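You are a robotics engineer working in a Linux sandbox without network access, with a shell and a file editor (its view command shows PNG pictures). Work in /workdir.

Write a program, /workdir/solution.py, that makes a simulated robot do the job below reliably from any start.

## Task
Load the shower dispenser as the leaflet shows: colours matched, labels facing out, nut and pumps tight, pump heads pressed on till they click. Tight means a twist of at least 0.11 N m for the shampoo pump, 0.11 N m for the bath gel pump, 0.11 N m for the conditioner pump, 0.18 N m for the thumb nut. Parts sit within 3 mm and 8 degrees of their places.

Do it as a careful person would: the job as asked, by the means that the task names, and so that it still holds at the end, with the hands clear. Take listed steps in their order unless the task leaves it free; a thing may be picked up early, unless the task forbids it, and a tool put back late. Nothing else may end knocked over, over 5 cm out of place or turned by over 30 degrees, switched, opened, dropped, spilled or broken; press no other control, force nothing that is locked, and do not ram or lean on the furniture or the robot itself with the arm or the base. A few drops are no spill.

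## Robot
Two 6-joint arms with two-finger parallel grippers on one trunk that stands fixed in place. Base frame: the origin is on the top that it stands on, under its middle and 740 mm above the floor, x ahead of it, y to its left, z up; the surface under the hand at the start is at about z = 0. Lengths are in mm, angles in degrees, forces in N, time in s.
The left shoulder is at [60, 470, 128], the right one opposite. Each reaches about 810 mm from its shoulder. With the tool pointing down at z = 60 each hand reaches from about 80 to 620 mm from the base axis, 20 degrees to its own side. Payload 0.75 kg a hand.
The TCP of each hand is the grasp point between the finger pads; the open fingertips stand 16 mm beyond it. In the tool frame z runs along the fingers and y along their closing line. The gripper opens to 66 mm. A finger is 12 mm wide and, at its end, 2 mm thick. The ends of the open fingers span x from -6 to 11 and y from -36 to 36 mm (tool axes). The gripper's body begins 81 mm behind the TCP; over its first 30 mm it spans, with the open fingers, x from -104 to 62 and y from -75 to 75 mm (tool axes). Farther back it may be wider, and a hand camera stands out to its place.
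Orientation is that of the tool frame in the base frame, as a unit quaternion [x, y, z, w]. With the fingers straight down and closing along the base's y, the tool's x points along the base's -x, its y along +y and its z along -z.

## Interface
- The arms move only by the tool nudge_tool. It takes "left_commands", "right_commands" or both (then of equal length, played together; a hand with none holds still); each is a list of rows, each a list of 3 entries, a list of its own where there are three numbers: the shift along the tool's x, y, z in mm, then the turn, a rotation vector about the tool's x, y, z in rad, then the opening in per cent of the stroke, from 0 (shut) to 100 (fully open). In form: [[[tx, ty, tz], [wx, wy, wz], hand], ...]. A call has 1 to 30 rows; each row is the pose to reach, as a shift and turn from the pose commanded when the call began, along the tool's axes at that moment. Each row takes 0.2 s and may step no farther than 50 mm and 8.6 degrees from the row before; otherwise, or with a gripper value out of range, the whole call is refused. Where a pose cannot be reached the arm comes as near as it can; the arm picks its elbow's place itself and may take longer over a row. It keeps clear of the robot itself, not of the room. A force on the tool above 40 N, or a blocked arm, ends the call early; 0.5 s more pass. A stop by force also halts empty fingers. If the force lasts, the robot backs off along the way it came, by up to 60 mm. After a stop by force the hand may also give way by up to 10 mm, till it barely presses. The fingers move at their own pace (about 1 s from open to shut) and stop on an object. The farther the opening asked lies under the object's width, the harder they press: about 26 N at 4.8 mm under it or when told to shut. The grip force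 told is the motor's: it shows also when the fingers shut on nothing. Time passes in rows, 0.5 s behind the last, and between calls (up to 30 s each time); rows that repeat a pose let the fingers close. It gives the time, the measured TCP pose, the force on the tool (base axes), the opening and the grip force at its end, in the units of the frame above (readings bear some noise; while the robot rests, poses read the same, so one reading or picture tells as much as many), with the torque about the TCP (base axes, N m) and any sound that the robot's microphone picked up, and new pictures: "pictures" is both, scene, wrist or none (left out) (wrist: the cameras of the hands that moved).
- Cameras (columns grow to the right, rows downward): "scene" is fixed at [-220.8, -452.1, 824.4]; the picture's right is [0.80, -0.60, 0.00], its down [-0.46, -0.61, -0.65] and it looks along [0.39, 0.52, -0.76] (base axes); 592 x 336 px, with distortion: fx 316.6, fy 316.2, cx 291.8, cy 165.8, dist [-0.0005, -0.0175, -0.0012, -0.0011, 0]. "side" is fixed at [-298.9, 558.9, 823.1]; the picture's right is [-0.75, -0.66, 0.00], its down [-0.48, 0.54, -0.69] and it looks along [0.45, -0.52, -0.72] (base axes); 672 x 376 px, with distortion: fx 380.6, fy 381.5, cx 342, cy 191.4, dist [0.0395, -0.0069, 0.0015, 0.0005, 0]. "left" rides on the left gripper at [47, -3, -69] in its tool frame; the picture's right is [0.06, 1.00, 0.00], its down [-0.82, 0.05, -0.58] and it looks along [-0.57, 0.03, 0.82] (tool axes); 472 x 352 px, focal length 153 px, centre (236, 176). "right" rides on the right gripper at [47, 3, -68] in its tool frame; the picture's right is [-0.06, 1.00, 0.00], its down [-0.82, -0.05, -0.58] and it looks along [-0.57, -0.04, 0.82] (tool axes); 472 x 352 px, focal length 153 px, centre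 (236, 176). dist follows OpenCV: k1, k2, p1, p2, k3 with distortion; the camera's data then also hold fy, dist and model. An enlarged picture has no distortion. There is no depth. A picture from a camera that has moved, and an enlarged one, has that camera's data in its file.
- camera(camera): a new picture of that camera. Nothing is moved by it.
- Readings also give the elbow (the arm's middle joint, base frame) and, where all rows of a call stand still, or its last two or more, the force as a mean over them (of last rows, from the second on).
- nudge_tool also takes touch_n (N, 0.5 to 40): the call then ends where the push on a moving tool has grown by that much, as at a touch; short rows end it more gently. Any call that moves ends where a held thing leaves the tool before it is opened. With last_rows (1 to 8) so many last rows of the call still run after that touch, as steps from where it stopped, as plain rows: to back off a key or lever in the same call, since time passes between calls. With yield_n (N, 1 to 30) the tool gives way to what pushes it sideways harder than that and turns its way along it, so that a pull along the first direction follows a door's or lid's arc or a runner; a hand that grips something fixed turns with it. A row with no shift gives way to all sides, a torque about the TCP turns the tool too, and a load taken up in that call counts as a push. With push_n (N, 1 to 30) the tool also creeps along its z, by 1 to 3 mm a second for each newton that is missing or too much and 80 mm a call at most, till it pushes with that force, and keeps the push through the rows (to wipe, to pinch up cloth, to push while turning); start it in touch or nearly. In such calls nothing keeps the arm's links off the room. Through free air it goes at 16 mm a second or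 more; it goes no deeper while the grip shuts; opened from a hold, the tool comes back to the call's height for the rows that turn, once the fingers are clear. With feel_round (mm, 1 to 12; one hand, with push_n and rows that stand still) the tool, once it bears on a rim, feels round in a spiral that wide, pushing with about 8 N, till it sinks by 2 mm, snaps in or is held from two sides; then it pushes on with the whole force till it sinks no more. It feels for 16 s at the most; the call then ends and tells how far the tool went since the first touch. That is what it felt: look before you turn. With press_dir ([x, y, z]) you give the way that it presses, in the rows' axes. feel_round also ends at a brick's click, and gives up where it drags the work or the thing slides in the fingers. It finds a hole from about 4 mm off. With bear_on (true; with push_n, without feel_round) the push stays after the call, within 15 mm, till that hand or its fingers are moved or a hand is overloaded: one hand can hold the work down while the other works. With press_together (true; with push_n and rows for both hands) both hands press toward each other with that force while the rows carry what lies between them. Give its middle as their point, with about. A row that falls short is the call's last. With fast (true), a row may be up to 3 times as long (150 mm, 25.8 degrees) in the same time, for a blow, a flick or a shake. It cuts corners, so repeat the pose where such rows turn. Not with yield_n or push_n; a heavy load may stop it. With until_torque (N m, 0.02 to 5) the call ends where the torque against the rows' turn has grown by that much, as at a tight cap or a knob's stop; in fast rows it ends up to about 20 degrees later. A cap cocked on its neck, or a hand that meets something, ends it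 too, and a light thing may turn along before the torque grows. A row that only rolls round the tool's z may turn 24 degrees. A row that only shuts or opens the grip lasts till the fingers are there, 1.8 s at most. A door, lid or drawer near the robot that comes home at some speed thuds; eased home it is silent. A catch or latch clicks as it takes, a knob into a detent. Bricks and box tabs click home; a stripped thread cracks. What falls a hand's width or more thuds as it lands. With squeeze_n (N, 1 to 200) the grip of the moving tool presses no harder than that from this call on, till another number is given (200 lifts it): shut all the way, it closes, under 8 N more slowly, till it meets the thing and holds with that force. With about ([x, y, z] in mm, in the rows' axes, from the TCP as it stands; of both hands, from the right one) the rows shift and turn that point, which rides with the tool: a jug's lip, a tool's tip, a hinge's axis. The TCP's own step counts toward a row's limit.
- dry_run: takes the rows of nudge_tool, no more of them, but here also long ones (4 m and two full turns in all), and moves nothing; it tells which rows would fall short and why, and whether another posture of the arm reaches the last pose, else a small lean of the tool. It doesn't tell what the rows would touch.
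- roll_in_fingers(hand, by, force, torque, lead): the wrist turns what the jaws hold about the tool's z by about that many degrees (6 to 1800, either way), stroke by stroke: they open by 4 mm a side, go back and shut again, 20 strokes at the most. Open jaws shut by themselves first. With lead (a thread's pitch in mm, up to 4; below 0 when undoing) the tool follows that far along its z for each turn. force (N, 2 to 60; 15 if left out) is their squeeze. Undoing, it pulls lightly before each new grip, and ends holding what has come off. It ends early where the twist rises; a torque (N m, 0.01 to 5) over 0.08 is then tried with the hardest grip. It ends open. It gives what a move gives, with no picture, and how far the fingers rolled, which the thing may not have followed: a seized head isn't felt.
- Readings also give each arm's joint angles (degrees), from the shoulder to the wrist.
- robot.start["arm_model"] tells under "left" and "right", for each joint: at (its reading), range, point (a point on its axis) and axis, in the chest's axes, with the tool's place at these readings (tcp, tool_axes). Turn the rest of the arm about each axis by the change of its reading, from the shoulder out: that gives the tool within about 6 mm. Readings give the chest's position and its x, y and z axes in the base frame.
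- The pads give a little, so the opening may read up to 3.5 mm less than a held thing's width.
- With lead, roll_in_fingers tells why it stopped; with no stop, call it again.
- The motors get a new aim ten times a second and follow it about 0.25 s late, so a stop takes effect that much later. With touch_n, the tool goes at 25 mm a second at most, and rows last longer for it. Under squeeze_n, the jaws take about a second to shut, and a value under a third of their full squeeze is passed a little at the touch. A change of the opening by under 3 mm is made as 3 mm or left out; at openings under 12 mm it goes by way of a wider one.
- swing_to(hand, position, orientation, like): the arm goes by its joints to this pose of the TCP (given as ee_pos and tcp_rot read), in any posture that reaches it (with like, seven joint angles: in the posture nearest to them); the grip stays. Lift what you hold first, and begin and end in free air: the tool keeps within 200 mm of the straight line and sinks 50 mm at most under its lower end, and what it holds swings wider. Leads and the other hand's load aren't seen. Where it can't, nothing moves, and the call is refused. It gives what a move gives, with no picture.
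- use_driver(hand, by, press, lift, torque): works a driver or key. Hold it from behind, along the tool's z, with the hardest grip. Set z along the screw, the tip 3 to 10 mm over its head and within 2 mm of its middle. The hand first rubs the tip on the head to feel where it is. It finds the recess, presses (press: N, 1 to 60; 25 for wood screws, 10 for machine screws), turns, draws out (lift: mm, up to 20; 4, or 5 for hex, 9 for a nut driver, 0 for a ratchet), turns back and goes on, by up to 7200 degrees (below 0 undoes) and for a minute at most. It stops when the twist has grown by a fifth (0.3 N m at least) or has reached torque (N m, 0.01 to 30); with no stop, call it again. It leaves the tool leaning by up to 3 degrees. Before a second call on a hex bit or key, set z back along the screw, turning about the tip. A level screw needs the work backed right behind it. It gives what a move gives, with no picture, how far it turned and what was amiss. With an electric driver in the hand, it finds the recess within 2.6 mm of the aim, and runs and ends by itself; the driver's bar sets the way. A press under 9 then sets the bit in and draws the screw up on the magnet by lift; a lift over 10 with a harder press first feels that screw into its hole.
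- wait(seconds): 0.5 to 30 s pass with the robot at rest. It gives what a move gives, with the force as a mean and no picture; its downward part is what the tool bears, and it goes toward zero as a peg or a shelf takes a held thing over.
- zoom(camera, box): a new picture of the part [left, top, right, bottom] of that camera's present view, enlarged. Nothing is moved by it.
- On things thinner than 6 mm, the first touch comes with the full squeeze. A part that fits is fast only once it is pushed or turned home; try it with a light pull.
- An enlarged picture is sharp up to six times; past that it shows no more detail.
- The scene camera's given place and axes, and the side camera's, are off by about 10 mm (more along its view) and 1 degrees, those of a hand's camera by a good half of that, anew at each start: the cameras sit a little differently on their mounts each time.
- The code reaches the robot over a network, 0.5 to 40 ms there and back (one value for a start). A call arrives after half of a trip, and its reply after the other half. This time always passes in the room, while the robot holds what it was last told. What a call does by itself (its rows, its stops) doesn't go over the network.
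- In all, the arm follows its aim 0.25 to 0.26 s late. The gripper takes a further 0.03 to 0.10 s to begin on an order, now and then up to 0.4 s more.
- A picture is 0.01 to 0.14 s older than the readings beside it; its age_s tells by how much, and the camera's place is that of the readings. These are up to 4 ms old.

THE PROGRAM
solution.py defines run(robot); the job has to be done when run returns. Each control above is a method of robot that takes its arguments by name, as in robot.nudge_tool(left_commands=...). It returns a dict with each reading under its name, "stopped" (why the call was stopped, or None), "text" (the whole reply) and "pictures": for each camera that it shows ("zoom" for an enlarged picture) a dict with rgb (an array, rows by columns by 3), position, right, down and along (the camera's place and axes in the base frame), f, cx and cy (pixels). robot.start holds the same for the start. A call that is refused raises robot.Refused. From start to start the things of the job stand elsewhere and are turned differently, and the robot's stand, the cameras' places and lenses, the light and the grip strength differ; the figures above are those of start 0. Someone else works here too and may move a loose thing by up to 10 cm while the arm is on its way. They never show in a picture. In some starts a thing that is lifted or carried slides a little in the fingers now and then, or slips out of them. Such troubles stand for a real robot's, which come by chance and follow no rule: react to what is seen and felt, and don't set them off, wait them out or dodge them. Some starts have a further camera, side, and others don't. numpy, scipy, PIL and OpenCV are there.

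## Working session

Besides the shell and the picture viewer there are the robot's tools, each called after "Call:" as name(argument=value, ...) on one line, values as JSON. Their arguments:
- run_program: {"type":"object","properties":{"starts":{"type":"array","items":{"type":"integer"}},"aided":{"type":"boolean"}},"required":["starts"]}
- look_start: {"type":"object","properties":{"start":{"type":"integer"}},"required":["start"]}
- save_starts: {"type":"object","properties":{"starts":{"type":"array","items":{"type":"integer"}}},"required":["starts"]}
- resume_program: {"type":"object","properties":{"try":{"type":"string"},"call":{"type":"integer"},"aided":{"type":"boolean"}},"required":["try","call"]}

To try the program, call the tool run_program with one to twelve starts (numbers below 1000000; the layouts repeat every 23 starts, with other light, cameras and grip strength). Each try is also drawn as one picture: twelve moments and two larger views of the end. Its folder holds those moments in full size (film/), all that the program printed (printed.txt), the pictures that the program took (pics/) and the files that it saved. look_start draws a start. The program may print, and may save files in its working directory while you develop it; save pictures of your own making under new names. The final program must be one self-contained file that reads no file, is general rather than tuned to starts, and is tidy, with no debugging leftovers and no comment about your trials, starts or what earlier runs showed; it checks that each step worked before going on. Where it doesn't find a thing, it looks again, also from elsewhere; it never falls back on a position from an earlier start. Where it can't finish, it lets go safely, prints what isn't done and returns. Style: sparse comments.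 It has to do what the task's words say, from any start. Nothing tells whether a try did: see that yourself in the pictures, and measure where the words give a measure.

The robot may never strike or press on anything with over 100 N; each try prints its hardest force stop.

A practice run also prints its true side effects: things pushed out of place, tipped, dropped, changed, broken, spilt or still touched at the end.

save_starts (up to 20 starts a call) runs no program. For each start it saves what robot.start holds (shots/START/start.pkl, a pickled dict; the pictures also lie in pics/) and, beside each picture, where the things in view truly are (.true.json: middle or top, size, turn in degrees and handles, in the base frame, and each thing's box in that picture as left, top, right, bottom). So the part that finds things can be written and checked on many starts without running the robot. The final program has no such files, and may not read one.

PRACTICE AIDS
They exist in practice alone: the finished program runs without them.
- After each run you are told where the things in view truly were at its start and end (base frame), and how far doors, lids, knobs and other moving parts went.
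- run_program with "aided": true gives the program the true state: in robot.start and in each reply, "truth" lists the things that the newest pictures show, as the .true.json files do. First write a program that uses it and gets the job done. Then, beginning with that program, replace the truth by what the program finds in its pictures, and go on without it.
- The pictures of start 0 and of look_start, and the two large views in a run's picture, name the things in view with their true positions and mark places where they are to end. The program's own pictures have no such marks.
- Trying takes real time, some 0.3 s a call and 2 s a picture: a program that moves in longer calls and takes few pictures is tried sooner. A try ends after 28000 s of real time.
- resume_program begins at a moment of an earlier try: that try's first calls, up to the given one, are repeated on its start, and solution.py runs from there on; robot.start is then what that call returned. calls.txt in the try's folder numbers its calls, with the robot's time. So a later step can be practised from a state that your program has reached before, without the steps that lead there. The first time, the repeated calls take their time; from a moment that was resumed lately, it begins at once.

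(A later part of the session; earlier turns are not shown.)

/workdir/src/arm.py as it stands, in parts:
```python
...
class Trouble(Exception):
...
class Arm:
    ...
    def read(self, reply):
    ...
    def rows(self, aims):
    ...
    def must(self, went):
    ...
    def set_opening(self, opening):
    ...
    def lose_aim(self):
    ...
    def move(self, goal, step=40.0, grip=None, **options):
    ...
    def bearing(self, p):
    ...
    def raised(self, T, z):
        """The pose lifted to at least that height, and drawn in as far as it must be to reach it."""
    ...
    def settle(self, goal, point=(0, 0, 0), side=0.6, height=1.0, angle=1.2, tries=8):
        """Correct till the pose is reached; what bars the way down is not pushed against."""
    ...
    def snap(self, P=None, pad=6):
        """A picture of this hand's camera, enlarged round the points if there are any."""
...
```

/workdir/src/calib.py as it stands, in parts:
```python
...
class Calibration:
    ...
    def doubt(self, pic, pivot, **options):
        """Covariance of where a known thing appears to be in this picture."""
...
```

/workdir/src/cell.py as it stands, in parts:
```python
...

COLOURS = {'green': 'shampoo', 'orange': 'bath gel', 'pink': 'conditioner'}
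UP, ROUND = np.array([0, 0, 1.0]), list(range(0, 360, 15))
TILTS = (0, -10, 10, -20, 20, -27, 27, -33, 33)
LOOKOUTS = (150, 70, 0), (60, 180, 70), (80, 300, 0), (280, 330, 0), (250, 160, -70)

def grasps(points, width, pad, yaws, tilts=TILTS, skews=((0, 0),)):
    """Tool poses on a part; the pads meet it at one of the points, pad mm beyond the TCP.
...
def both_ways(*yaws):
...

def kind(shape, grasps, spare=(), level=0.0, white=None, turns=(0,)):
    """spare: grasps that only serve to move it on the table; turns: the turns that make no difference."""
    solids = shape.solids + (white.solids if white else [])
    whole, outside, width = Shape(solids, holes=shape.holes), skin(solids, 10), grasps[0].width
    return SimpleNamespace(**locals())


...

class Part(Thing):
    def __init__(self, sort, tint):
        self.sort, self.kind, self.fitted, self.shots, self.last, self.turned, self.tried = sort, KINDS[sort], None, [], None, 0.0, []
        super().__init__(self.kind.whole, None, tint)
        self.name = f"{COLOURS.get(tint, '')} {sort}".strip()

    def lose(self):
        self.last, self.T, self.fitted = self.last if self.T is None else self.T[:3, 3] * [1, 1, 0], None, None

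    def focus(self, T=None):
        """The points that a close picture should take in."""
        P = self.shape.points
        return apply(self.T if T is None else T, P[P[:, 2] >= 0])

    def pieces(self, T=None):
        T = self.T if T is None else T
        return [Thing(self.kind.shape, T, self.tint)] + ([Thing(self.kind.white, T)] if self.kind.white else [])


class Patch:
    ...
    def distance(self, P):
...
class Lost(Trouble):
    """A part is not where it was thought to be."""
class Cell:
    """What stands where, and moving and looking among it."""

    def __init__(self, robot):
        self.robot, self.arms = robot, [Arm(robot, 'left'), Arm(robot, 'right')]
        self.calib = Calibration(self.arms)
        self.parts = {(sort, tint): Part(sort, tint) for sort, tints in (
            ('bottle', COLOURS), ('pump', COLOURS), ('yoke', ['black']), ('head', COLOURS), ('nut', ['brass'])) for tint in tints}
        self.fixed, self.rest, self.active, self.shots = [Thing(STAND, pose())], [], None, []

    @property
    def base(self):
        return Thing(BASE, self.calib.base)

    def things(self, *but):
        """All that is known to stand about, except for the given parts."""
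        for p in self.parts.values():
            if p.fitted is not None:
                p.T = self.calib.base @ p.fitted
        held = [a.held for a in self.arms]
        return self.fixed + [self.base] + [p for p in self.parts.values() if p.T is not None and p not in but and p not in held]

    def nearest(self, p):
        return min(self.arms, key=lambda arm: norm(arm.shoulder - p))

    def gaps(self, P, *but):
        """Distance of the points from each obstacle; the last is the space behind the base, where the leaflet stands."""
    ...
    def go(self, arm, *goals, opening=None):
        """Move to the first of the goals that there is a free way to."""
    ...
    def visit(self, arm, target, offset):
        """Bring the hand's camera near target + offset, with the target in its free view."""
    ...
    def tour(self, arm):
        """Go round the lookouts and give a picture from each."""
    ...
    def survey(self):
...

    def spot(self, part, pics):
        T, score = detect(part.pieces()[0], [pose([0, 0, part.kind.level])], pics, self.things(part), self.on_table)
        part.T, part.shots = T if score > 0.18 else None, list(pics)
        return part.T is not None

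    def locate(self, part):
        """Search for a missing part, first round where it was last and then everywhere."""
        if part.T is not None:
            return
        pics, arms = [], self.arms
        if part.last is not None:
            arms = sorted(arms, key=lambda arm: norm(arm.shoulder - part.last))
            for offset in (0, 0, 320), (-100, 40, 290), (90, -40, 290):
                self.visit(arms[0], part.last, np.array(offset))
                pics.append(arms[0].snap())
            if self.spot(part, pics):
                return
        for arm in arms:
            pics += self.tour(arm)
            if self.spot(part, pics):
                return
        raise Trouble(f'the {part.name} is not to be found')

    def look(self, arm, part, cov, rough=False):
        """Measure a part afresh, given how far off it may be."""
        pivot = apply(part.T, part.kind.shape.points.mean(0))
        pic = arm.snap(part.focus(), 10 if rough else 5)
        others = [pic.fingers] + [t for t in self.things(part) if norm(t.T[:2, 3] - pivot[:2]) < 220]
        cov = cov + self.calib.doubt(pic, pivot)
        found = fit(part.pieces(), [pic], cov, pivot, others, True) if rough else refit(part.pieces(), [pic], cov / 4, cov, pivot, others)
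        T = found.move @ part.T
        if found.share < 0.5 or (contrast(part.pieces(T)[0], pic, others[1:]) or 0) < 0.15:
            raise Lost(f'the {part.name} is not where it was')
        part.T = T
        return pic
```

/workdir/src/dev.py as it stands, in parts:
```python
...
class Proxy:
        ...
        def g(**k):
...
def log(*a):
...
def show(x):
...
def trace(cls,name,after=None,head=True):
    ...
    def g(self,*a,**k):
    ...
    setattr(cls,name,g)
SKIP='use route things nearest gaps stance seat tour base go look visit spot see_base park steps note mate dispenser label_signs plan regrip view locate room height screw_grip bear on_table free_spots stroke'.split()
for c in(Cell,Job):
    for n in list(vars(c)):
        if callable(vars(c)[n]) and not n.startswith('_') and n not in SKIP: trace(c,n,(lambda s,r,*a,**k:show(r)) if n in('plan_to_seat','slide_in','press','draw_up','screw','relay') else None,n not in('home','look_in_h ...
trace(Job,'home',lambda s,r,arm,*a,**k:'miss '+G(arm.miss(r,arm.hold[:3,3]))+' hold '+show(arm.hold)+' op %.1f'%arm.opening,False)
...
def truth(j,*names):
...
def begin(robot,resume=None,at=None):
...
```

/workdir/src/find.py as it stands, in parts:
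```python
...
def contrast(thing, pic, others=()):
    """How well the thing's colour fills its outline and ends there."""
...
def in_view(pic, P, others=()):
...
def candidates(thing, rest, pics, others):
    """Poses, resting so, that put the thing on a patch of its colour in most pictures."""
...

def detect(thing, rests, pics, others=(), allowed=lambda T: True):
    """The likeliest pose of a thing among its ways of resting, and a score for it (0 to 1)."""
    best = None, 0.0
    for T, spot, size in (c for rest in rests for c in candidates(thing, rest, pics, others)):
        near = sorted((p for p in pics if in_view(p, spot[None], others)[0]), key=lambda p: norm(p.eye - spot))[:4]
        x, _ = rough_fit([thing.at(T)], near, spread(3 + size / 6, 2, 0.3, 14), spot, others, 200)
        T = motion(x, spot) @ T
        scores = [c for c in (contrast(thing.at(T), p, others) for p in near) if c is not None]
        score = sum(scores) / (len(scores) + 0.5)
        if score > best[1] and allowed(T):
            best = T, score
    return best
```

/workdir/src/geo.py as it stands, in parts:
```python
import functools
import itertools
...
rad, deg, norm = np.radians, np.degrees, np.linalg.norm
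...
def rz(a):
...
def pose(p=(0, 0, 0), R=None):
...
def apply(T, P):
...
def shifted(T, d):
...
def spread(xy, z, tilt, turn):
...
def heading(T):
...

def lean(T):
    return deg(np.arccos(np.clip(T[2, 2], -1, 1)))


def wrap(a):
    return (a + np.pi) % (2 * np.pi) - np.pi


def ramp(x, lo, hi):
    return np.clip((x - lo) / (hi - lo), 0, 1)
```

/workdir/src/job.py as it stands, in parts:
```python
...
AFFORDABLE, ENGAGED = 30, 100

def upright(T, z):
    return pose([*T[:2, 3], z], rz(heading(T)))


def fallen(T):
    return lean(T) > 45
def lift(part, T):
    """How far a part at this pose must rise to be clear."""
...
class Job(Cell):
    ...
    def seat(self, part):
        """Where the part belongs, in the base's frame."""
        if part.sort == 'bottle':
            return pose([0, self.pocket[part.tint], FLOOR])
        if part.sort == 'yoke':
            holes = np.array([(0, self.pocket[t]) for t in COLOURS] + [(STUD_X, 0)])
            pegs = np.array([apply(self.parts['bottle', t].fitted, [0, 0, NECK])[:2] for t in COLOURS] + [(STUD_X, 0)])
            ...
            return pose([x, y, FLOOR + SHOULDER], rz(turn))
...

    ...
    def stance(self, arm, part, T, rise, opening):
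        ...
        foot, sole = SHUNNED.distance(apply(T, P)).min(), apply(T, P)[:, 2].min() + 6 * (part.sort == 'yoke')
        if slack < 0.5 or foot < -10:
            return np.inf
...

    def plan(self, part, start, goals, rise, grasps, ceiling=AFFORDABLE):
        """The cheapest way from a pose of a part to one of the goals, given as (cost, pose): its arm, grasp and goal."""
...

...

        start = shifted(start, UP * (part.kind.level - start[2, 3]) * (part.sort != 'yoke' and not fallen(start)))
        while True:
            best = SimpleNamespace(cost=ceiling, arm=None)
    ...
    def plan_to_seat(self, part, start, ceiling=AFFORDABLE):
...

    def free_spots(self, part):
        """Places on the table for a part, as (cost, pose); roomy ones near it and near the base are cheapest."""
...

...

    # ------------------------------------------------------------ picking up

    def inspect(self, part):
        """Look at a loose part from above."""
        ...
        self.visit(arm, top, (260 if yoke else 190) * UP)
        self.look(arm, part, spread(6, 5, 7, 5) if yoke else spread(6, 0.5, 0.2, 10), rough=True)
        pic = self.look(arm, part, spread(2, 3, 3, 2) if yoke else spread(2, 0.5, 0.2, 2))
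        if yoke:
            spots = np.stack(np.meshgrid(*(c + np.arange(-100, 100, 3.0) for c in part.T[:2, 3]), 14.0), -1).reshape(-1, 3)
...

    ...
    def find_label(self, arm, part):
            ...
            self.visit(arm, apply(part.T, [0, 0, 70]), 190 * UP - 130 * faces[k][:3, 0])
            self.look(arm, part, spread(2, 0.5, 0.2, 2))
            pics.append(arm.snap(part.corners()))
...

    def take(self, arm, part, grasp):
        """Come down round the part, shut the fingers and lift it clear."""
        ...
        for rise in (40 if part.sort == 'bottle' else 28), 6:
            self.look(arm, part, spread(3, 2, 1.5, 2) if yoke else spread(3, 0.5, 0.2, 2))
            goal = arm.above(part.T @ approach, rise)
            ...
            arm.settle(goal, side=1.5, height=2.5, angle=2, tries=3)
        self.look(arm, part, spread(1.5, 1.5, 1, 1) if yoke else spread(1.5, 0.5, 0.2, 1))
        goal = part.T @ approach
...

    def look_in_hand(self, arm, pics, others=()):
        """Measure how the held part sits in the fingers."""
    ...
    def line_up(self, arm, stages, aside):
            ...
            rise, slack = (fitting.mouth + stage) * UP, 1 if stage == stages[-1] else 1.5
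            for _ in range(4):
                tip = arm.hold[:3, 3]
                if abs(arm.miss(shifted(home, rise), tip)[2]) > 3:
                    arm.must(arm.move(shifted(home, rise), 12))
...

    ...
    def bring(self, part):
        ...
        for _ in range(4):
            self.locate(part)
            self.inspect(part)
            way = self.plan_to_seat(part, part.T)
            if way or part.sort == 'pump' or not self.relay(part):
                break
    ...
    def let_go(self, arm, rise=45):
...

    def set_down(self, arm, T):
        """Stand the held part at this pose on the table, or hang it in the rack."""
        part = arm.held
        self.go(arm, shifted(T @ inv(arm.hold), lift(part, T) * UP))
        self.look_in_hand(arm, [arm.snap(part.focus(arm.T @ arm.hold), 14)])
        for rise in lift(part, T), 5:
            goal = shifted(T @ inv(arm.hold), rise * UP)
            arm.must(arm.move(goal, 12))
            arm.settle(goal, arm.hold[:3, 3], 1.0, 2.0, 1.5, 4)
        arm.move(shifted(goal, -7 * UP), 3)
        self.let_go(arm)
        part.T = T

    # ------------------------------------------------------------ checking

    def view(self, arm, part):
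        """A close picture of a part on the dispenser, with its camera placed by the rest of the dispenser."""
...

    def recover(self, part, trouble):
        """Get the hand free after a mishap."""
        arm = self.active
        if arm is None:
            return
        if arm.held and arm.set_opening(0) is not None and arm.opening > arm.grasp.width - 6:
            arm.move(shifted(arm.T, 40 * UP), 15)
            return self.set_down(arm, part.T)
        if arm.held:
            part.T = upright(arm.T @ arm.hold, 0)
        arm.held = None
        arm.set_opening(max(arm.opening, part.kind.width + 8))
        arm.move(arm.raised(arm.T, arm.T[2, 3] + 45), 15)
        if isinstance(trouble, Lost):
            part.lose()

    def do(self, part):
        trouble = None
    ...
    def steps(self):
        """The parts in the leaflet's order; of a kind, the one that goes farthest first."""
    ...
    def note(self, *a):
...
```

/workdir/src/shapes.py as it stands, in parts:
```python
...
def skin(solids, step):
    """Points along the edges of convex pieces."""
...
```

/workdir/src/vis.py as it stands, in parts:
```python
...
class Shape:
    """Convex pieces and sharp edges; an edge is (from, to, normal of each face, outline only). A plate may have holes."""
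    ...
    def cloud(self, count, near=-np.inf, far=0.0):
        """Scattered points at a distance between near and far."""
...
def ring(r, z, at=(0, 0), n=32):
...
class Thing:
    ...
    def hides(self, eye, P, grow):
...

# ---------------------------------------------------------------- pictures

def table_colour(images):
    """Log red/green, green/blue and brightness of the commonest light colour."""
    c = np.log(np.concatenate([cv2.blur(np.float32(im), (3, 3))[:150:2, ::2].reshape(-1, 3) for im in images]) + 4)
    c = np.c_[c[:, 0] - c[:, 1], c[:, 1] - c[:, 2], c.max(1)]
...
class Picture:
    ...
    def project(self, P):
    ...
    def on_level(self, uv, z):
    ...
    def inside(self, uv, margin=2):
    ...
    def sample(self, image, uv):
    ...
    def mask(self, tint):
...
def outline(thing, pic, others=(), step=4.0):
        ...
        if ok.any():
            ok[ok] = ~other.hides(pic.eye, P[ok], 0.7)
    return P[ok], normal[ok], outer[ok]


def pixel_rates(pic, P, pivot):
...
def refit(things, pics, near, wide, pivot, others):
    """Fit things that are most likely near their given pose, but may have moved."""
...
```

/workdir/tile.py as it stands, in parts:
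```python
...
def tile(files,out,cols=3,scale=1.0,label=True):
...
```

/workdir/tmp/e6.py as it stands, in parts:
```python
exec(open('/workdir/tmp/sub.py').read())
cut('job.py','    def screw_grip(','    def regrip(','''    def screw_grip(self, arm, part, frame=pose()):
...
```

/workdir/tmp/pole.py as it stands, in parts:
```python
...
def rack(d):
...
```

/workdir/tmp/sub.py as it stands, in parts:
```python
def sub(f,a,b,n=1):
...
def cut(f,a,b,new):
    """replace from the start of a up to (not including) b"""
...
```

View /workdir/tmp/a.png

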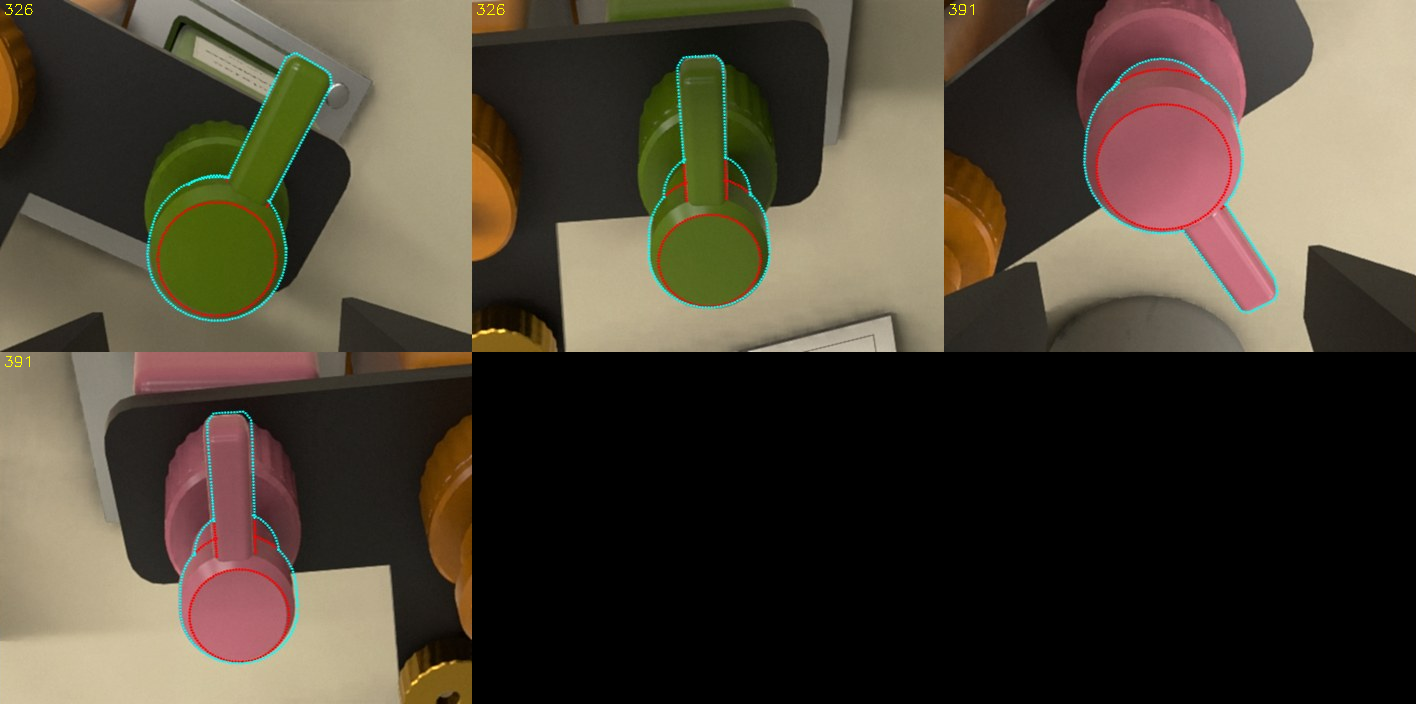

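```bash
cd /workdir && cat > tmp/e7.py <<'EOF'
exec(open('/workdir/tmp/sub.py').read())
sub('vis.py','''            ok[ok] = ~other.hides(pic.eye, P[ok], 0.7)
    return P[ok]''','''            ok[ok] = ~other.hides(pic.eye, P[ok], 0.7)
        if ok.any() and thing.tint in COLOURS and other.tint == thing.tint:
            outer = outer & ~other.hides(pic.eye, 4 * P - 3 * pic.eye, 0)
    return P[ok]''')
sub('vis.py','''# ---------------------------------------------------------------- pictures
''','''# ---------------------------------------------------------------- pictures

COLOURS = {'green': 'shampoo', 'orange': 'bath gel', 'pink': 'conditioner'}

''')
sub('cell.py','''COLOURS = {'green': 'shampoo', 'orange': 'bath gel', 'pink': 'conditioner'}
''','')
sub('geo.py','''def lean(T):
    return deg(np.arccos(np.clip(T[2, 2], -1, 1)))
''','''def lean(T):
    return deg(np.arccos(np.clip(T[2, 2], -1, 1)))


def upright(T, z):
    return pose([*T[:2, 3], z], rz(heading(T)))


def lattice(low, high, step):
    """Points that fill a box, as upright columns."""
    P = np.stack(np.meshgrid(*(np.arange(a, b, step) for a, b in zip(low, high))), -1)
    return P.reshape(-1, *P.shape[2:])
''')
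sub('geo.py','''def wrap(a):
    return (a + np.pi) % (2 * np.pi) - np.pi


''','')
sub('geo.py','import functools','import contextlib\nimport functools')
sub('job.py','''def upright(T, z):
    return pose([*T[:2, 3], z], rz(heading(T)))


''','')
open('/workdir/src/find.py','a').write('''

def patches(thing, pics, grid, others, backdrop):
    """Middles of the places in a lattice where most pictures show the thing's colour, not counting the backdrop's."""
    P, shown = thing.shape.cloud(70), []
    size, reach = np.sqrt(P.var(0).sum()), 1.5 * norm(P - P.mean(0), axis=1).max()
    for pic in pics:
        uv, blur = pic.project(grid), 0.25 * size * pic.f / min(350, norm(pic.eye - grid.mean((0, 1))))
        shown.append((pic.sample(cv2.GaussianBlur(pic.mask(thing.tint), (0, 0), blur), uv) * pic.inside(uv)).ravel())
    likely = (np.array(shown) > 0.25).sum(0) > 1
    spots, total, seen = grid.reshape(-1, 3)[likely], 0, 0.7
    for pic, m in zip(pics, shown):
        weight = in_view(pic, spots, others) * (350 / np.maximum(norm(spots - pic.eye, axis=1), 350)) ** 3
        for other in backdrop:
            weight[other.hides(pic.eye, pic.on_level(pic.project(spots), 0), 4)] = 0
        total, seen = total + weight * m[likely], seen + weight
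    score = total / seen
    while len(spots) and score.max() > 0.22:
        near = norm(spots - spots[score.argmax()], axis=1) < reach
        yield np.average(spots[near], 0, np.maximum(score[near] - 0.6 * score.max(), 0))
        score[near] = 0


def postures(thing, pics, middle, round_):
    """Poses about a middle, of any slant and unlike each other, that keep the thing within its colour."""
    rng, P = np.random.default_rng(0), thing.shape.cloud(90)
    core, masks = P.mean(0), [cv2.GaussianBlur(pic.mask(thing.tint), (0, 0), 1.5) for pic in pics]

    def cover(R, at):
        Q = at[:, None] + (P - core) @ R.as_matrix().transpose(0, 2, 1)
        return sum(pic.sample(m, pic.project(Q)).mean(1) for pic, m in zip(pics, masks))

    R, at = Rotation.from_quat(rng.normal(size=(400, 4))), np.tile(middle, (400, 1))
    score = cover(R, at)
    for step in np.geomspace(0.25, 0.04, 60):
        R2, at2 = Rotation.from_rotvec(rng.normal(0, step, at.shape)) * R, at + rng.normal(0, step * P.std(), at.shape)
        better = (cover(R2, at2) > score)[:, None]
        R, at = Rotation.from_quat(np.where(better, R2.as_quat(), R.as_quat())), np.where(better, at2, at)
        score = cover(R, at)
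    R = R.as_matrix()
    for _ in range(6):
        k = score.argmax()
        yield pose(at[k] - R[k] @ core, R[k])
        score[((R * R[k]).sum(1)[:, 2 * round_:] > 0.8).all(1)] = 0
''')
EOF
python tmp/e7.py; grep -n "wrap(" src/*.py; cat src/devvis.py | head -45; cat tmp/t_plan.py
```

```text
from vis import *
def draw(pic,things,others=(),scale=2,col=(0,0,255)):
    im=cv2.resize(np.clip(pic.rgb[...,::-1]*1.15,0,255).astype(np.uint8),None,fx=scale,fy=scale,interpolation=cv2.INTER_CUBIC)
    for t in things:
        P,n,outer=outline(t,pic,[o for o in things if o is not t]+list(others),3.0)
        for (u,v),o in zip(pic.project(P),outer):
            cv2.circle(im,(int(((u+.5)*scale-.5)*16),int(((v+.5)*scale-.5)*16)),10,(255,255,0) if o else col,-1,cv2.LINE_AA,4)
    return im
def shape_fit(make,params,views,free,iters=4,others=lambda v:(),verbose=True):
    """views: list of [pics, T, tint, cov]; adjusts params and each T."""
    params=dict(params)
    for it in range(iters):
        sh=make(params); H=np.eye(len(free))*0.05; g=np.zeros(len(free))
        alt=[make({**params,k:params[k]+0.2}) for k in free]
        for v in views:
            pics,T,tint,cov=v[:4]; oth=others(v)
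            f=fit([Thing(sh,T,tint)],pics,cov,others=oth,width=2.0); v[1]=T=f.move@T
            if f.share<0.4: continue
            rows=[]
            for pic in pics:
                P,n,outer=outline(Thing(sh,T,tint),pic,oth)
                if not len(P): continue
                uv=pic.project(P); J=np.einsum('nk,nkj->nj',n,pixel_rates(pic,P,T[:3,3]))
                off,w=edge_peaks(pic,uv,n,outer,tint,6)
                cols=[]
                from scipy.spatial import cKDTree
                for a in alt:
                    P2,n2,_=outline(Thing(a,T,tint),pic,(),0.7); uv2=pic.project(P2)
                    d,i=cKDTree(np.c_[uv2,n2*6]).query(np.c_[uv,n*6])
                    cols.append(np.where(d<3,((uv2[i]-uv)*n2[i]).sum(1),0)/0.2)
                rows.append((np.c_[np.array(cols).T,J],off,w))
            J,off,w=(np.concatenate(x) for x in zip(*rows))
            w=w*np.exp(-.5*(off/(2.0 if it<iters-2 else 1.2))**2); w=w/(w.sum(1,keepdims=True)+.08)
            A=(J.T*w.sum(1))@J; b=J.T@(w*off).sum(1); n=len(free)
            K=np.linalg.inv(A[n:,n:]+np.linalg.inv(cov)*1)
            H+=A[:n,:n]-A[:n,n:]@K@A[n:,:n]; g+=b[:n]-A[:n,n:]@K@b[n:]
        d=np.linalg.solve(H,g)
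        for k,x in zip(free,d): params[k]=round(params[k]+float(np.clip(x*1.2,-1,1)),2)
        if verbose: print(it,{k:params[k] for k in free},flush=True)
    if verbose: print('sd',dict(zip(free,np.sqrt(np.diag(np.linalg.inv(H))).round(2).tolist())))
    return params
import sys,json,glob,pickle,time; sys.path[:0]=['src','.','tmp']
from job import *
NAMES={v:k for k,v in COLOURS.items()}
def world(s):
    T={}
    for f in glob.glob(f'/workdir/shots/{s}/**/*.true.json',recursive=True):
        for t in json.load(open(f))['things']: T[t['name']]=t
    j=Job(SimpleNamespace(start=pickle.load(open(f'/workdir/shots/{s}/start.pkl','rb'))))
    pp=T['conditioner pump']; yaw=rad(pp['yaw']+90)
    j.calib.x[24:]=*(np.array(pp['centre'])+rz(yaw)@[-60,270,0])[:2],yaw
    j.pocket=dict(green=60,orange=0,pink=-60); j.truth={}
    for (sort,tint),p in j.parts.items():
        n={'bottle':f'square {COLOURS.get(tint)} bottle','pump':f'{COLOURS.get(tint)} pump','head':f'{COLOURS.get(tint)} pump head','yoke':'locking yoke','nut':'thumb nut'}[sort]
        if n not in T: print(s,'missing',n); continue
        t=T[n]; R=rz(rad(t['yaw']+90)); c=np.array(t['centre'])
        p.T=pose(c-R@{'bottle':[0,0,63],'pump':[0,0,-33.3],'head':[-10.6,0,10.5],'yoke':[22,0,2.5],'nut':[0,0,7.5]}[sort],R)
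    j.fixed.append(Thing(RACK,pose([*pp['centre'][:2],0],rz(yaw)),'wood'))
    for a in j.arms:
        def send(aims,grip=None,a=a,**k):
            a.aim=np.array(aims[-1]); a.motors=a.aim+a.sag(a.aim)
            if grip is not None: a.grip=grip; a.opening=grip*.66
            return True
        a.send=send; a.confirm_aim=lambda:None; a.rehearse=lambda p:''; a.reaches=lambda T:SHUNNED.distance(apply(T,hand_points(41))).min()>3; a.snap=lambda *x:None; a.lost=False
        a.follow(a.arc(pose([290, 450 * a.side, 320], down(0))))
    return j
if __name__=='__main__':
  for s in map(int,sys.argv[1:]) if sys.argv[1:] else range(23):
    j=world(s); out=[]; t0=time.time()
    try:
      for a in j.arms:
        list(j.tour(a))
        for offset in (-110, 0, 265), (0, 0, 275), (70, 0, 275): j.visit(a, apply(j.calib.base, [15, 0, 25]), j.calib.base[:3, :3] @ offset)
      for p in j.steps():
        if p.T is None: continue
        j.visit(j.nearest(p.T[:3,3]),apply(p.T, [0, 0, p.shape.points[:, 2].max()]),(260 if p.sort=='yoke' else 190)*UP)
        w=j.plan_to_seat(p,p.T)
        if not w:
            def sd(arm,T): out.append('relay%s'%T[:2,3]); p.T=T
            j.take=lambda a,p,g:out.append('[skew%s l%.0f w%.0f]'%(g.skew[:2,3].round(),180-lean(g.T),g.width)); j.set_down=sd; j.relay(p); w=j.plan_to_seat(p,p.T)
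        c,a,g,turn=w.cost,w.arm,w.grasp.T,inv(j.calib.base@j.seat(p))@w.goal; out.append('%s%s:%s%d/%.0f'%(p.tint[0].upper(),p.sort[0],a and a.name[0],a and 180-lean(g) or 0,c))
        f=FITTINGS[p.sort]
        j.go(a,shifted(p.T@g,40*UP),opening=p.kind.width+16); a.move(p.T@g); a.held,a.hold=p,inv(g); a.move(shifted(a.T,lift(p,p.T)*UP),grip=p.kind.width/.66)
        H=j.calib.base@j.seat(p)@turn@g; j.go(a,shifted(H,(f.mouth+f.stages[0])*UP)); a.move(H); a.held=None; a.move(shifted(H,50*UP))
        p.fitted=j.seat(p); j.things()
        j.visit(a, apply(p.T, [0, 0, p.kind.shape.points[:, 2].mean()]), j.calib.base[:3, :3] @ [-105, 0, 150])
        if f.pitch:
            a=min(j.arms, key=lambda a: j.stance(a, p, j.screw_grip(a, p), 45,p.kind.width)); j.go(a,shifted(j.screw_grip(a,p),45*UP),opening=p.kind.width+10)
            j.visit(a, apply(p.T, [0, 0, p.kind.shape.points[:, 2].mean()]), j.calib.base[:3, :3] @ [-105, 0, 150])
      j.park(j.active)
    except Trouble as e:
      import traceback; out.append('FAIL '+str(e)+str([f.lineno for f in traceback.extract_tb(e.__traceback__)]))
    print(s,' '.join(out),'%.0fs'%(time.time()-t0),flush=True)
```

```bash
cd /workdir && cat > tmp/e8.py <<'EOF'
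exec(open('/workdir/tmp/sub.py').read())
sub('cell.py','''TILTS = (0, -10, 10, -20, 20, -27, 27, -33, 33)
''','''TILTS, STEEP, OVER = (0, -10, 10, -20, 20, -27, 27, -33, 33), (-40, 40, -50, 50, -60, 60), (-115, 115, -130, 130, -140, 140)
ROLLS = (0, 0), (0, 12), (0, -12)
''')
cut('cell.py','def kind(','class Part(','''def kind(shape, grasps, spare=(), steep=(), level=0.0, white=None, turns=(0,)):
    """spare: grasps that only serve to move it on the table; steep: to stand it up again; turns: the turns that make no difference."""
    solids = shape.solids + (white.solids if white else [])
    whole, outside, width = Shape(solids, holes=shape.holes), skin(solids, 10), grasps[0].width
    return SimpleNamespace(**locals())


KINDS = {
    'bottle': kind(BOTTLE, grasps([(0, 0, 88)], 42, 8, (90, 270)), grasps([(0, 0, 88)], 42, 8, (0, 180)),
                   grasps([(0, 0, 72)], 42, 6, ROUND[::6], STEEP)),
    'yoke': kind(YOKE, grasps([(0, y, 2) for y in (-31, 31)], 40, 14, (90, 270), TILTS[:5]), level=8),
    'nut': kind(NUT, grasps([(0, 0, 10)], 26.4, 8, ROUND, TILTS[:5]), turns=ROUND,
                steep=grasps([(0, 0, 10)], 26.4, 11, ROUND, STEEP) + grasps([(0, 0, 8)], 26.4, 12, ROUND[::6], OVER)),
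    'pump': kind(COLLAR, grasps([(0, 0, 10.5)], 31, 9, ROUND, TILTS + STEEP[1::2]), level=RACK_TOP, white=STEM, turns=ROUND),
    'head': kind(HEAD, grasps([(0, 0, 17)], 25.2, 7, both_ways(0, -15, 15, -30, 30)), [
        *grasps([(0, 0, 17)], 25.2, 10, both_ways(-30, 30, -42, 42), TILTS[:7], ((0, 0), (8, 0), (-8, 0), (8, 12), (-8, -12), (15, 10), (-15, -10))),
        *(g for pad in (8, 12) for g in grasps([(-10.8, 0, 16.5)], 46.8, pad, both_ways(90, 78, 102), TILTS, ROLLS))], [
        *(g for z, tilts in ((16.5, STEEP), (13, OVER)) for g in grasps([(0, 0, z)], 25.2, 12, both_ways(0, -30, 30), tilts)),
        *(g for z, tilts in ((16.5, STEEP), (13, OVER)) for g in grasps([(-10.8, 0, z)], 46.8, 13, both_ways(90, 78, 102), tilts))]),
}


''')
sub('cell.py','''    def lose(self):
''','''    @property
    def askew(self):
        """Whether it may be slanted or at another height than its usual one."""
        return self.sort == 'yoke' or lean(self.T) > 4 or abs(self.T[2, 3] - self.kind.level) > 6

    def lose(self):
''')
cut('cell.py','    def spot(',None,'''    def spot(self, part, pics):
        """Find a part that stands as usual."""
        T, score = detect(part.pieces()[0], pose([0, 0, part.kind.level]), pics, self.things(part), self.on_table)
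        part.T, part.shots = T if score > 0.18 else None, list(pics)
        return part.T is not None

    def patches(self, part, pics, grid):
        others = [t for t in self.things(part) if t is not part]
        backdrop = [t for t in others if t.tint == part.tint] + [Thing(BEHIND, self.calib.base @ pose([70, 0, 0]))]
        return patches(Thing(part.kind.shape, None, part.tint), pics, grid, others, backdrop)

    def make_out(self, part, middle):
        """Look at a patch of the part's colour from three sides; True if it is the part, however it lies."""
        arm, shape, pics = self.nearest(middle), part.kind.shape, []
        reach = 22 + min(55, np.ptp(part.shape.points, axis=0).max() / 2)
        for offset in (-50, 120, 160), (-50, -120, 160), (30, 0, 200):
            with contextlib.suppress(Trouble):
                self.visit(arm, middle, rz(arm.bearing(middle)) @ offset)
                pics.append(arm.snap(middle + np.vstack([np.eye(3), -np.eye(3)]) * reach))
        middle = next(self.patches(part, pics, lattice(middle - reach, middle + reach, reach / 15)), None) if len(pics) > 1 else None
        if middle is None:
            return False
        others, best = [t for t in self.things(part) if norm(t.T[:2, 3] - middle[:2]) < 220], 0.55
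        for T in postures(Thing(shape, None, part.tint), pics, middle, len(part.kind.turns) > 1):
            T = fit(part.pieces(T), pics, spread(2, 2, 7, 7), middle, others, True).move @ T
            fits = [fit(part.pieces(T), [pic], spread(1, 1, 1.5, 1.5), middle, [pic.fingers, *others]) for pic in pics]
            share = sum(f.share * f.count for f in fits) / (sum(f.count for f in fits) + 20)
            self.note(part, share, lean(T), T[:3, 3])
            if share > best:
                part.T, part.shots, best = fits[-1].move @ T, pics, share
        if part.T is not None and not part.askew:
            part.T = upright(part.T, part.T[2, 3])
        return part.T is not None

    def searches(self, part):
        """More and more pictures to find a part in: first round where it was last, then from everywhere."""
        pics, arms = [], self.arms
        if part.last is not None:
            arms = sorted(arms, key=lambda arm: norm(arm.shoulder - part.last))
            for offset in (0, 0, 340), (-70, 130, 310), (-70, -130, 310):
                with contextlib.suppress(Trouble):
                    self.visit(arms[0], part.last, rz(arms[0].bearing(part.last)) @ offset)
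                    pics.append(arms[0].snap())
            yield pics
        for arm in arms:
            pics += self.tour(arm)
            yield pics

    def locate(self, part):
        """Search for a part that is missing."""
        if part.T is not None:
            return
        grid, seen = lattice((-140, -580, 4), (440, 580, 200), 7.0), []
        for pics in self.searches(part):
            if part.sort == 'yoke' and self.spot(part, pics):
                return
            for middle in itertools.islice(self.patches(part, pics, grid), 3):
                if all(norm(middle - p) > 15 for p in seen) and self.make_out(part, middle):
                    return
                seen.append(middle)
        raise Trouble(f'the {part.name} is not to be found')

    def look(self, arm, part, off, rough=False):
        """Measure a part afresh, given how far off it may be."""
        pivot = apply(part.T, part.kind.shape.points.mean(0))
        pic = arm.snap(part.focus(), 10 if rough else 5)
        others = [pic.fingers] + [t for t in self.things(part) if norm(t.T[:2, 3] - pivot[:2]) < 220]
        cov = spread(off, *((off, off) if part.askew else (0.5, 0.2)), 8 if rough else 2) + self.calib.doubt(pic, pivot)
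        found = fit(part.pieces(), [pic], cov, pivot, others, True) if rough else refit(part.pieces(), [pic], cov / 4, cov, pivot, others)
        T = found.move @ part.T
        if found.share < 0.5 or (contrast(part.pieces(T)[0], pic, others[1:]) or 0) < 0.15:
            raise Lost(f'the {part.name} is not where it was')
        part.T = T
        return pic
''')
sub('cell.py',"others = [t for t in self.things(part) if t is not part]","others = self.things(part)")
sub('find.py','''def detect(thing, rests, pics, others=(), allowed=lambda T: True):
    """The likeliest pose of a thing among its ways of resting, and a score for it (0 to 1)."""''','''def detect(thing, rest, pics, others, allowed):
    """The likeliest pose of a thing that rests so, and a score for it (0 to 1)."""''')
sub('find.py','in (c for rest in rests for c in candidates(thing, rest, pics, others)):','in candidates(thing, rest, pics, others):')
# job
sub('job.py','''        self.look(arm, part, spread(6, 5, 7, 5) if yoke else spread(6, 0.5, 0.2, 10), rough=True)
        pic = self.look(arm, part, spread(2, 3, 3, 2) if yoke else spread(2, 0.5, 0.2, 2))
''','''        self.look(arm, part, 6, rough=True)
        pic = self.look(arm, part, 2.5)
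''')
sub('job.py',"        if part.sort == 'bottle':\n            self.find_label","        if part.sort == 'bottle' and not fallen(part.T):\n            self.find_label")
sub('job.py','self.look(arm, part, spread(2, 0.5, 0.2, 2))','self.look(arm, part, 2)')
sub('job.py','self.look(arm, part, spread(3, 2, 1.5, 2) if yoke else spread(3, 0.5, 0.2, 2))','self.look(arm, part, 2.5)')
sub('job.py','self.look(arm, part, spread(1.5, 1.5, 1, 1) if yoke else spread(1.5, 0.5, 0.2, 1))','self.look(arm, part, 1.5)')
sub('job.py','''        start = shifted(start, UP * (part.kind.level - start[2, 3]) * (part.sort != 'yoke' and not fallen(start)))
''','''        lowest = apply(start, part.shape.points)[:, 2].min()
        start = shifted(start, -lowest * UP) if lowest < 5 else start
''')
sub('job.py','        if slack < 0.5 or foot < -10:','        if slack < 0.5 or foot < -10 or sole < -1:')
cut('job.py','    def free_spots(','    # ------------------------------------------------------------ picking up','''    def free_spots(self, part, rests):
        """Places on the table for a part that rests in one of these ways, as (cost, pose); roomy ones near it and the base are cheapest."""
        around = np.vstack([ring(norm(part.shape.points[:, :2], axis=1).max() + 20, 3), [0, 0, 3]])
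        spots = []
        for p in itertools.product(range(20, 301, 40), range(-320, 321, 40), [0]):
            room = min(self.gaps(around + p, part).min(), STAND.distance(around + p, 80).min() - 40)
            if room > 8:
                spots.append((max(0, 40 - room) / 8 + (norm(p - part.T[:3, 3]) + norm(p - self.calib.base[:3, 3])) / 300, p))
        spots.sort()
        return [(cost + abs(yaw), pose(p, rz(heading(self.calib.base) + yaw)) @ rest)
                for cost, p in spots[:4] + spots[4:28:4] for yaw in rad(range(-135, 181, 45)) for rest in rests]

    def relay(self, part):
        """Set a part down on a free spot from which it can go to its seat; False if there is none."""
        goals = self.free_spots(part, [pose()])
        for _ in range(12):
            way = self.plan(part, part.T, goals, 40, [*part.kind.grasps, *part.kind.spare, *part.kind.steep * part.askew])
            if way is None:
                break
            if self.plan_to_seat(part, way.goal, AFFORDABLE / 2):
                self.take(way.arm, part, way.grasp)
                self.set_down(way.arm, way.goal)
                return True
            goals = [g for g in goals if g[1] is not way.goal]
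        return fallen(part.T) and self.lay_down(part)

    def lay_down(self, part):
        """Put a part on its side on a free spot, as a first step in standing it up."""
        sides = [pose(R=rx(np.pi / 2) @ rz(a)) for a in rad([0, 180, -90])]
        goals = self.free_spots(part, [shifted(T, -apply(T, part.shape.points)[:, 2].min() * UP) for T in sides])
        way = self.plan(part, part.T, goals, 40, part.kind.steep, 3 * AFFORDABLE)
        if way:
            self.take(way.arm, part, way.grasp)
            self.set_down(way.arm, way.goal)
            part.lose()
            self.locate(part)
        return way is not None

''')
sub('cell.py',"        return self.sort == 'yoke' or lean(self.T) > 4 or abs(self.T[2, 3] - self.kind.level) > 6","        return self.sort == 'yoke' or bool(lean(self.T) > 4 or abs(self.T[2, 3] - self.kind.level) > 6)")
sub('job.py','''        for _ in range(4):
            self.locate(part)
            self.inspect(part)''','''        self.locate(part)
        for _ in range(4):
            self.inspect(part)''')
cut('job.py','    def set_down(','    # ------------------------------------------------------------ checking','''    def set_down(self, arm, T):
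        """Put the held part at this pose on the table, or hang it in the rack."""
        part = arm.held
        self.go(arm, shifted(T @ inv(arm.hold), lift(part, T) * UP))
        with contextlib.suppress(Lost):
            self.look_in_hand(arm, [arm.snap(part.focus(arm.T @ arm.hold), 14)])
        for rise in lift(part, T), 5:
            goal = shifted(T @ inv(arm.hold), rise * UP)
            if arm.move(goal, 12):
                arm.settle(goal, arm.hold[:3, 3], 1.0, 2.0, 1.5, 4)
        if not arm.lost:
            arm.move(shifted(goal, -7 * UP), 3)
        self.let_go(arm)
        part.T = T

''')
cut('job.py','    def recover(','    def do(','''    def recover(self, part, trouble):
        """Get the hand free after a mishap."""
        arm = self.active
        if arm and arm.held:
            arm.set_opening(0)
            if arm.opening > 3:
                arm.move(shifted(arm.T, 40 * UP), 15)
                return self.set_down(arm, part.T)
            part.T, arm.held = arm.T @ arm.hold, None
            part.lose()
        if isinstance(trouble, Lost):
            part.lose()
        if arm:
            arm.set_opening(max(arm.opening, part.kind.width + 12))
            arm.move(arm.raised(arm.T, arm.T[2, 3] + 45), 15)

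''')
sub('dev.py','free_spots stroke','free_spots stroke patches searches')
sub('dev.py',"'screw','relay')","'screw','relay','make_out','lay_down')")
EOF
python tmp/e8.py && python tmp/t_plan.py 0 1 2 3 4 5
```

```text
0 Pb:l0/1 Ob:l0/4 Gb:l0/1 By:l0/4 Bn:l0/14 Gp:r27/16 Op:r19/14 Pp:r0/9 Gh:r26/6 Oh:r10/2 Ph:r10/2 18s
1 Pb:l19/3 Ob:l0/4 Gb:l0/0 By:l0/4 Bn:r0/8 Gp:r10/11 Op:r0/9 Pp:r0/9 Gh:r10/2 Oh:r0/8 Ph:r0/1 16s
2 Pb:l19/3 Ob:l0/4 Gb:l0/0 By:l0/4 Bn:r0/8 Gp:r10/11 Op:r0/9 Pp:r0/9 Gh:r0/1 [skew[0. 0.] l27 w47] relay[  60. -240.] Oh:r0/1 Ph:r10/2 21s
3 Pb:l19/2 Ob:l0/4 Gb:l0/0 By:l0/4 Bn:r0/8 Gp:r10/11 Op:r0/9 Pp:r0/9 Gh:r26/6 Oh:r10/2 Ph:r10/2 17s
4 Pb:l19/3 Ob:l0/4 Gb:l0/0 By:l0/4 Bn:r0/9 Gp:r10/11 Op:r0/9 Pp:r0/9 Gh:r0/1 Oh:r19/3 Ph:r10/2 18s
5 Pb:l0/0 Ob:l0/4 Gb:l0/0 By:l0/4 Bn:r0/9 Gp:r27/16 Op:r19/14 Pp:r0/9 Gh:r26/14 Oh:r10/2 Ph:l0/2 18s
```

```bash
cd /workdir && cat > tmp/e9.py <<'EOF'
exec(open('/workdir/tmp/sub.py').read())
sub('cell.py',"TILTS + STEEP[1::2]), level=RACK_TOP, white=STEM, turns=ROUND),","TILTS + STEEP[1::2]), level=RACK_TOP, white=STEM, turns=ROUND,\n                 steep=grasps([(0, 0, 9)], 31, 8, both_ways(0), (-85, 85, -60, 60, -110, 110))),")
sub('cell.py','''        if part.T is not None and not part.askew:
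            part.T = upright(part.T, part.T[2, 3])
        return part.T is not None
''','''        if part.T is not None and not part.askew:
            part.T = upright(part.T, part.T[2, 3])
        elif part.T is not None and len(part.kind.turns) > 1:
            part.T = pose(part.T[:3, 3], rz(np.arctan2(part.T[1, 2], part.T[0, 2])) @ ry(rad(lean(part.T))))
        return part.T is not None
''')
sub('job.py','''        around = np.vstack([ring(norm(part.shape.points[:, :2], axis=1).max() + 20, 3), [0, 0, 3]])
''','''        radius = max(norm(apply(rest, part.shape.points)[:, :2], axis=1).max() for rest in rests) + 20
        around = np.vstack([ring(radius * k, 3) for k in (0.1, 0.55, 1)])
''')
sub('job.py','''        goals = self.free_spots(part, [pose()])
''','''        goals = [] if part.sort == 'pump' else self.free_spots(part, [pose()])
''')
sub('job.py',"        return fallen(part.T) and self.lay_down(part)\n","        return False\n")
sub('job.py',"if way or part.sort == 'pump' or not self.relay(part):","if way or not (self.relay(part) or fallen(part.T) and self.lay_down(part)):")
sub('job.py','''        sides = [pose(R=rx(np.pi / 2) @ rz(a)) for a in rad([0, 180, -90])]
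        goals = self.free_spots(part, [shifted(T, -apply(T, part.shape.points)[:, 2].min() * UP) for T in sides])
''','''        P, sides = part.shape.points, [rx(np.pi / 2) @ rz(a) for a in rad([0, 180, -90])]
        goals = self.free_spots(part, [pose([0, (P[:, 2].min() + P[:, 2].max()) / 2, -(P @ R[2]).min()], R) for R in sides])
''')
sub('job.py','Put a part on its side on a free spot, as a first step in standing it up.','Put a fallen part on its side on a free spot, as a step towards standing it up.')
open('/workdir/src/dev.py','a').write('''

DROPS={}
_send=Arm.send
def send(s,aims,grip=None,**k):
    left=DROPS.get(s.held.name) if s.held else None
    if left and s.grip==0 and grip is None:
        if left[0]>=len(aims): left[0]-=len(aims)
        else:
            n=left.pop(0); aims=list(aims[:n+3])[:30]; aims+= [aims[-1]]*max(0,n+3-len(aims)); rows=s.rows(aims)
            for r in rows[s.name+'_commands'][n:]: r[2]=min(100,(s.opening+6)/.66)
            s.read(s.robot.nudge_tool(**rows)); s.aim=np.array(aims[-1]); _send(s,[s.aim]*2,0); s.lose_aim()
            s.reply['stopped']='injected drop'; log('!! drop',s.held.name,show(s.T@s.hold)); return False
    return _send(s,aims,grip,**k)
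Arm.send=send
def true_of(j,part):
    n={'bottle':f'square {part.name}','pump':part.name,'head':part.name.replace('head','pump head'),'yoke':'locking yoke','nut':'thumb nut'}[part.sort]
    t=j.robot.truth.get(n); return t and dict(c=t['centre'],tilt=t['tilt'],yaw=t['yaw']+90,z=t['foot_top_z'])
MID={'bottle':[0,0,63],'pump':[0,0,-33.3],'head':[-10.6,0,10.5],'yoke':[22,0,2.5],'nut':[0,0,7.5]}
def strip(p): return dict(rgb=np.uint8(p.rgb),T=p.T,f=p.f,centre=p.centre,table=p.table,tool=p.tool,opening=p.opening)
_patches=Cell.patches; NS=[0]
def patches_(j,part,pics,grid):
    NS[0]+=1; os.makedirs('sets',exist_ok=True)
    pickle.dump(dict(key=(part.sort,part.tint),pics=[strip(p) for p in pics],low=grid[0,0],high=grid[-1,-1],step=grid[0,1,2]-grid[0,0,2],base=j.calib.base,truth=true_of(j,part),
        parts={k:p.T for k,p in j.parts.items() if p is not part},fixed=[t.T for t in j.fixed]),open('sets/%03d.pkl'%NS[0],'wb'))
    out=list(itertools.islice(_patches(j,part,pics,grid),3)); log('patches #%d'%NS[0],part.name,np.round(out),'truth',true_of(j,part)); return iter(out)
Cell.patches=patches_
trace(Cell,'make_out',lambda s,r,p,m:'%s mid %s truth %s'%(show(p.T),r and apply(p.T,MID[p.sort]).round(),true_of(s,p)),False)
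''')
EOF
python tmp/e9.py && cat > solution.py <<'EOF'
import sys; sys.path.insert(0,'/workdir/src')
import dev
from dev import *
dev.SAVE=1; dev.FINELOG=False
def run(robot):
    j=begin(robot); j.survey(); rng=np.random.default_rng(int(abs(robot.start['left_ee_pos'][0]*10)))
    order=j.steps(); order=[p for s in('head','nut','pump') for p in order if p.sort==s]+order[:1]
    for p in order:
        try:
            j.locate(p); j.inspect(p)
            way=j.plan_to_seat(p,p.T) if p.sort=='bottle' else j.plan(p,p.T,[(0,j.calib.base@pose([-60,0,130],rz(a))) for a in rad(np.arange(0,360,30))],30,p.kind.grasps)
            if not way: continue
            dev.DROPS[p.name]=[int(rng.integers(8,16) if p.sort=='pump' else rng.integers(2,11))]
            try:
                j.take(way.arm,p,way.grasp); j.go(way.arm,shifted(way.goal@inv(way.arm.hold),(135 if p.sort=='pump' else 50)*UP)); way.arm.must(way.arm.send([way.arm.aim]*20))
            except Trouble as e: j.recover(p,e)
            j.locate(p); j.inspect(p); log('RESULT',p.name,show(p.T),apply(p.T,MID[p.sort]).round(),true_of(j,p))
        except Trouble as e:
            log('RESULT',p.name,e,true_of(j,p))
            try: j.recover(p,e)
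            except Trouble: pass
EOF
```

```text
(no output)
```

Call:
run_program(starts=[4,10], aided=true)

```text
start 4: the program ran to its end; ended at 510 s after 617 calls; force stops 0; side effects: none; picture: runs/044_start4/film.png
truly, at the start (base frame, mm): square shampoo bottle middle [302.0, 197.0, 63.0], turned -95.0 degrees; square bath gel bottle middle [179.0, 120.0, 63.0], turned -82.0 degrees; square conditioner bottle middle [215.0, 323.0, 63.0], turned -94.0 degrees; locking yoke middle [63.0, 221.0, 17.0], turned -64.0 degrees; thumb nut middle [60.0, -104.0, 8.0], turned -63.0 degrees; shampoo pump middle [220.0, -382.0, 79.0], turned -90.0 degrees; bath gel pump middle [220.0, -258.0, 79.0], turned -90.0 degrees; conditioner pump middle [220.0, -320.0, 79.0], turned -90.0 degrees; shampoo pump head middle [91.0, -293.0, 11.0], turned -69.0 degrees; bath gel pump head middle [5.0, -343.0, 11.0], turned -61.0 degrees; conditioner pump head middle [125.0, -193.0, 11.0], turned -118.0 degrees; leaflet middle [457.0, -84.0, 133.0], turned -75.0 degrees
truly, at the end (base frame, mm): square shampoo bottle middle [302.0, 197.0, 63.0], turned -95.0 degrees; square bath gel bottle middle [179.0, 120.0, 63.0], turned -82.0 degrees; square conditioner bottle middle [308.0, 319.0, 21.0], turned -171.0 degrees; locking yoke middle [63.0, 221.0, 17.0], turned -64.0 degrees; thumb nut middle [79.0, -78.0, 8.0], turned -64.0 degrees; shampoo pump middle [240.0, -132.0, 11.0], turned -22.0 degrees; bath gel pump middle [105.0, -93.0, 11.0], turned -163.0 degrees; conditioner pump middle [221.0, -321.0, 79.0], turned -90.0 degrees; shampoo pump head middle [82.0, -227.0, 11.0], turned 64.0 degrees; bath gel pump head middle [5.0, -343.0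, 11.0], turned -61.0 degrees; conditioner pump head middle [171.0, -255.0, 11.0], turned -141.0 degrees; leaflet middle [457.0, -84.0, 133.0], turned -75.0 degrees

start 10: the program ran to its end; ended at 480 s after 564 calls; force stops 0; side effects: hk pump c is still touched; picture: runs/044_start10/film.png
truly, at the start (base frame, mm): square shampoo bottle middle [98.0, -320.0, 63.0], turned 116.0 degrees; square bath gel bottle middle [-29.0, -128.0, 63.0], turned 75.0 degrees; square conditioner bottle middle [-5.0, -273.0, 63.0], turned 124.0 degrees; locking yoke middle [231.0, -340.0, 17.0], turned 82.0 degrees; thumb nut middle [318.0, 40.0, 8.0], turned 126.0 degrees; shampoo pump middle [80.0, 282.0, 79.0], turned 90.0 degrees; bath gel pump middle [80.0, 158.0, 79.0], turned 90.0 degrees; conditioner pump middle [80.0, 220.0, 79.0], turned 90.0 degrees; shampoo pump head middle [246.0, 96.0, 11.0], turned 82.0 degrees; bath gel pump head middle [167.0, 251.0, 11.0], turned 88.0 degrees; conditioner pump head middle [204.0, 152.0, 11.0], turned 84.0 degrees
truly, at the end (base frame, mm): square shampoo bottle middle [98.0, -320.0, 63.0], turned 116.0 degrees; square bath gel bottle middle [-29.0, -128.0, 63.0], turned 75.0 degrees; square conditioner bottle middle [-42.0, -207.0, 21.0], turned -60.0 degrees; locking yoke middle [231.0, -340.0, 17.0], turned 82.0 degrees; thumb nut middle [326.0, 33.0, 8.0], turned 128.0 degrees; shampoo pump middle [81.0, 283.0, 79.0], turned 88.0 degrees; bath gel pump middle [80.0, 159.0, 79.0], turned 72.0 degrees; conditioner pump middle [287.0, 493.0, 317.0], turned -143.0 degrees; shampoo pump head middle [266.0, 115.0, 11.0], turned -150.0 degrees; bath gel pump head middle [141.0, 310.0,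 11.0], turned 106.0 degrees; conditioner pump head middle [142.0, 190.0, 11.0], turned 41.0 degrees; leaflet middle [-228.0, -136.0, 133.0], turned 90.0 degrees
```

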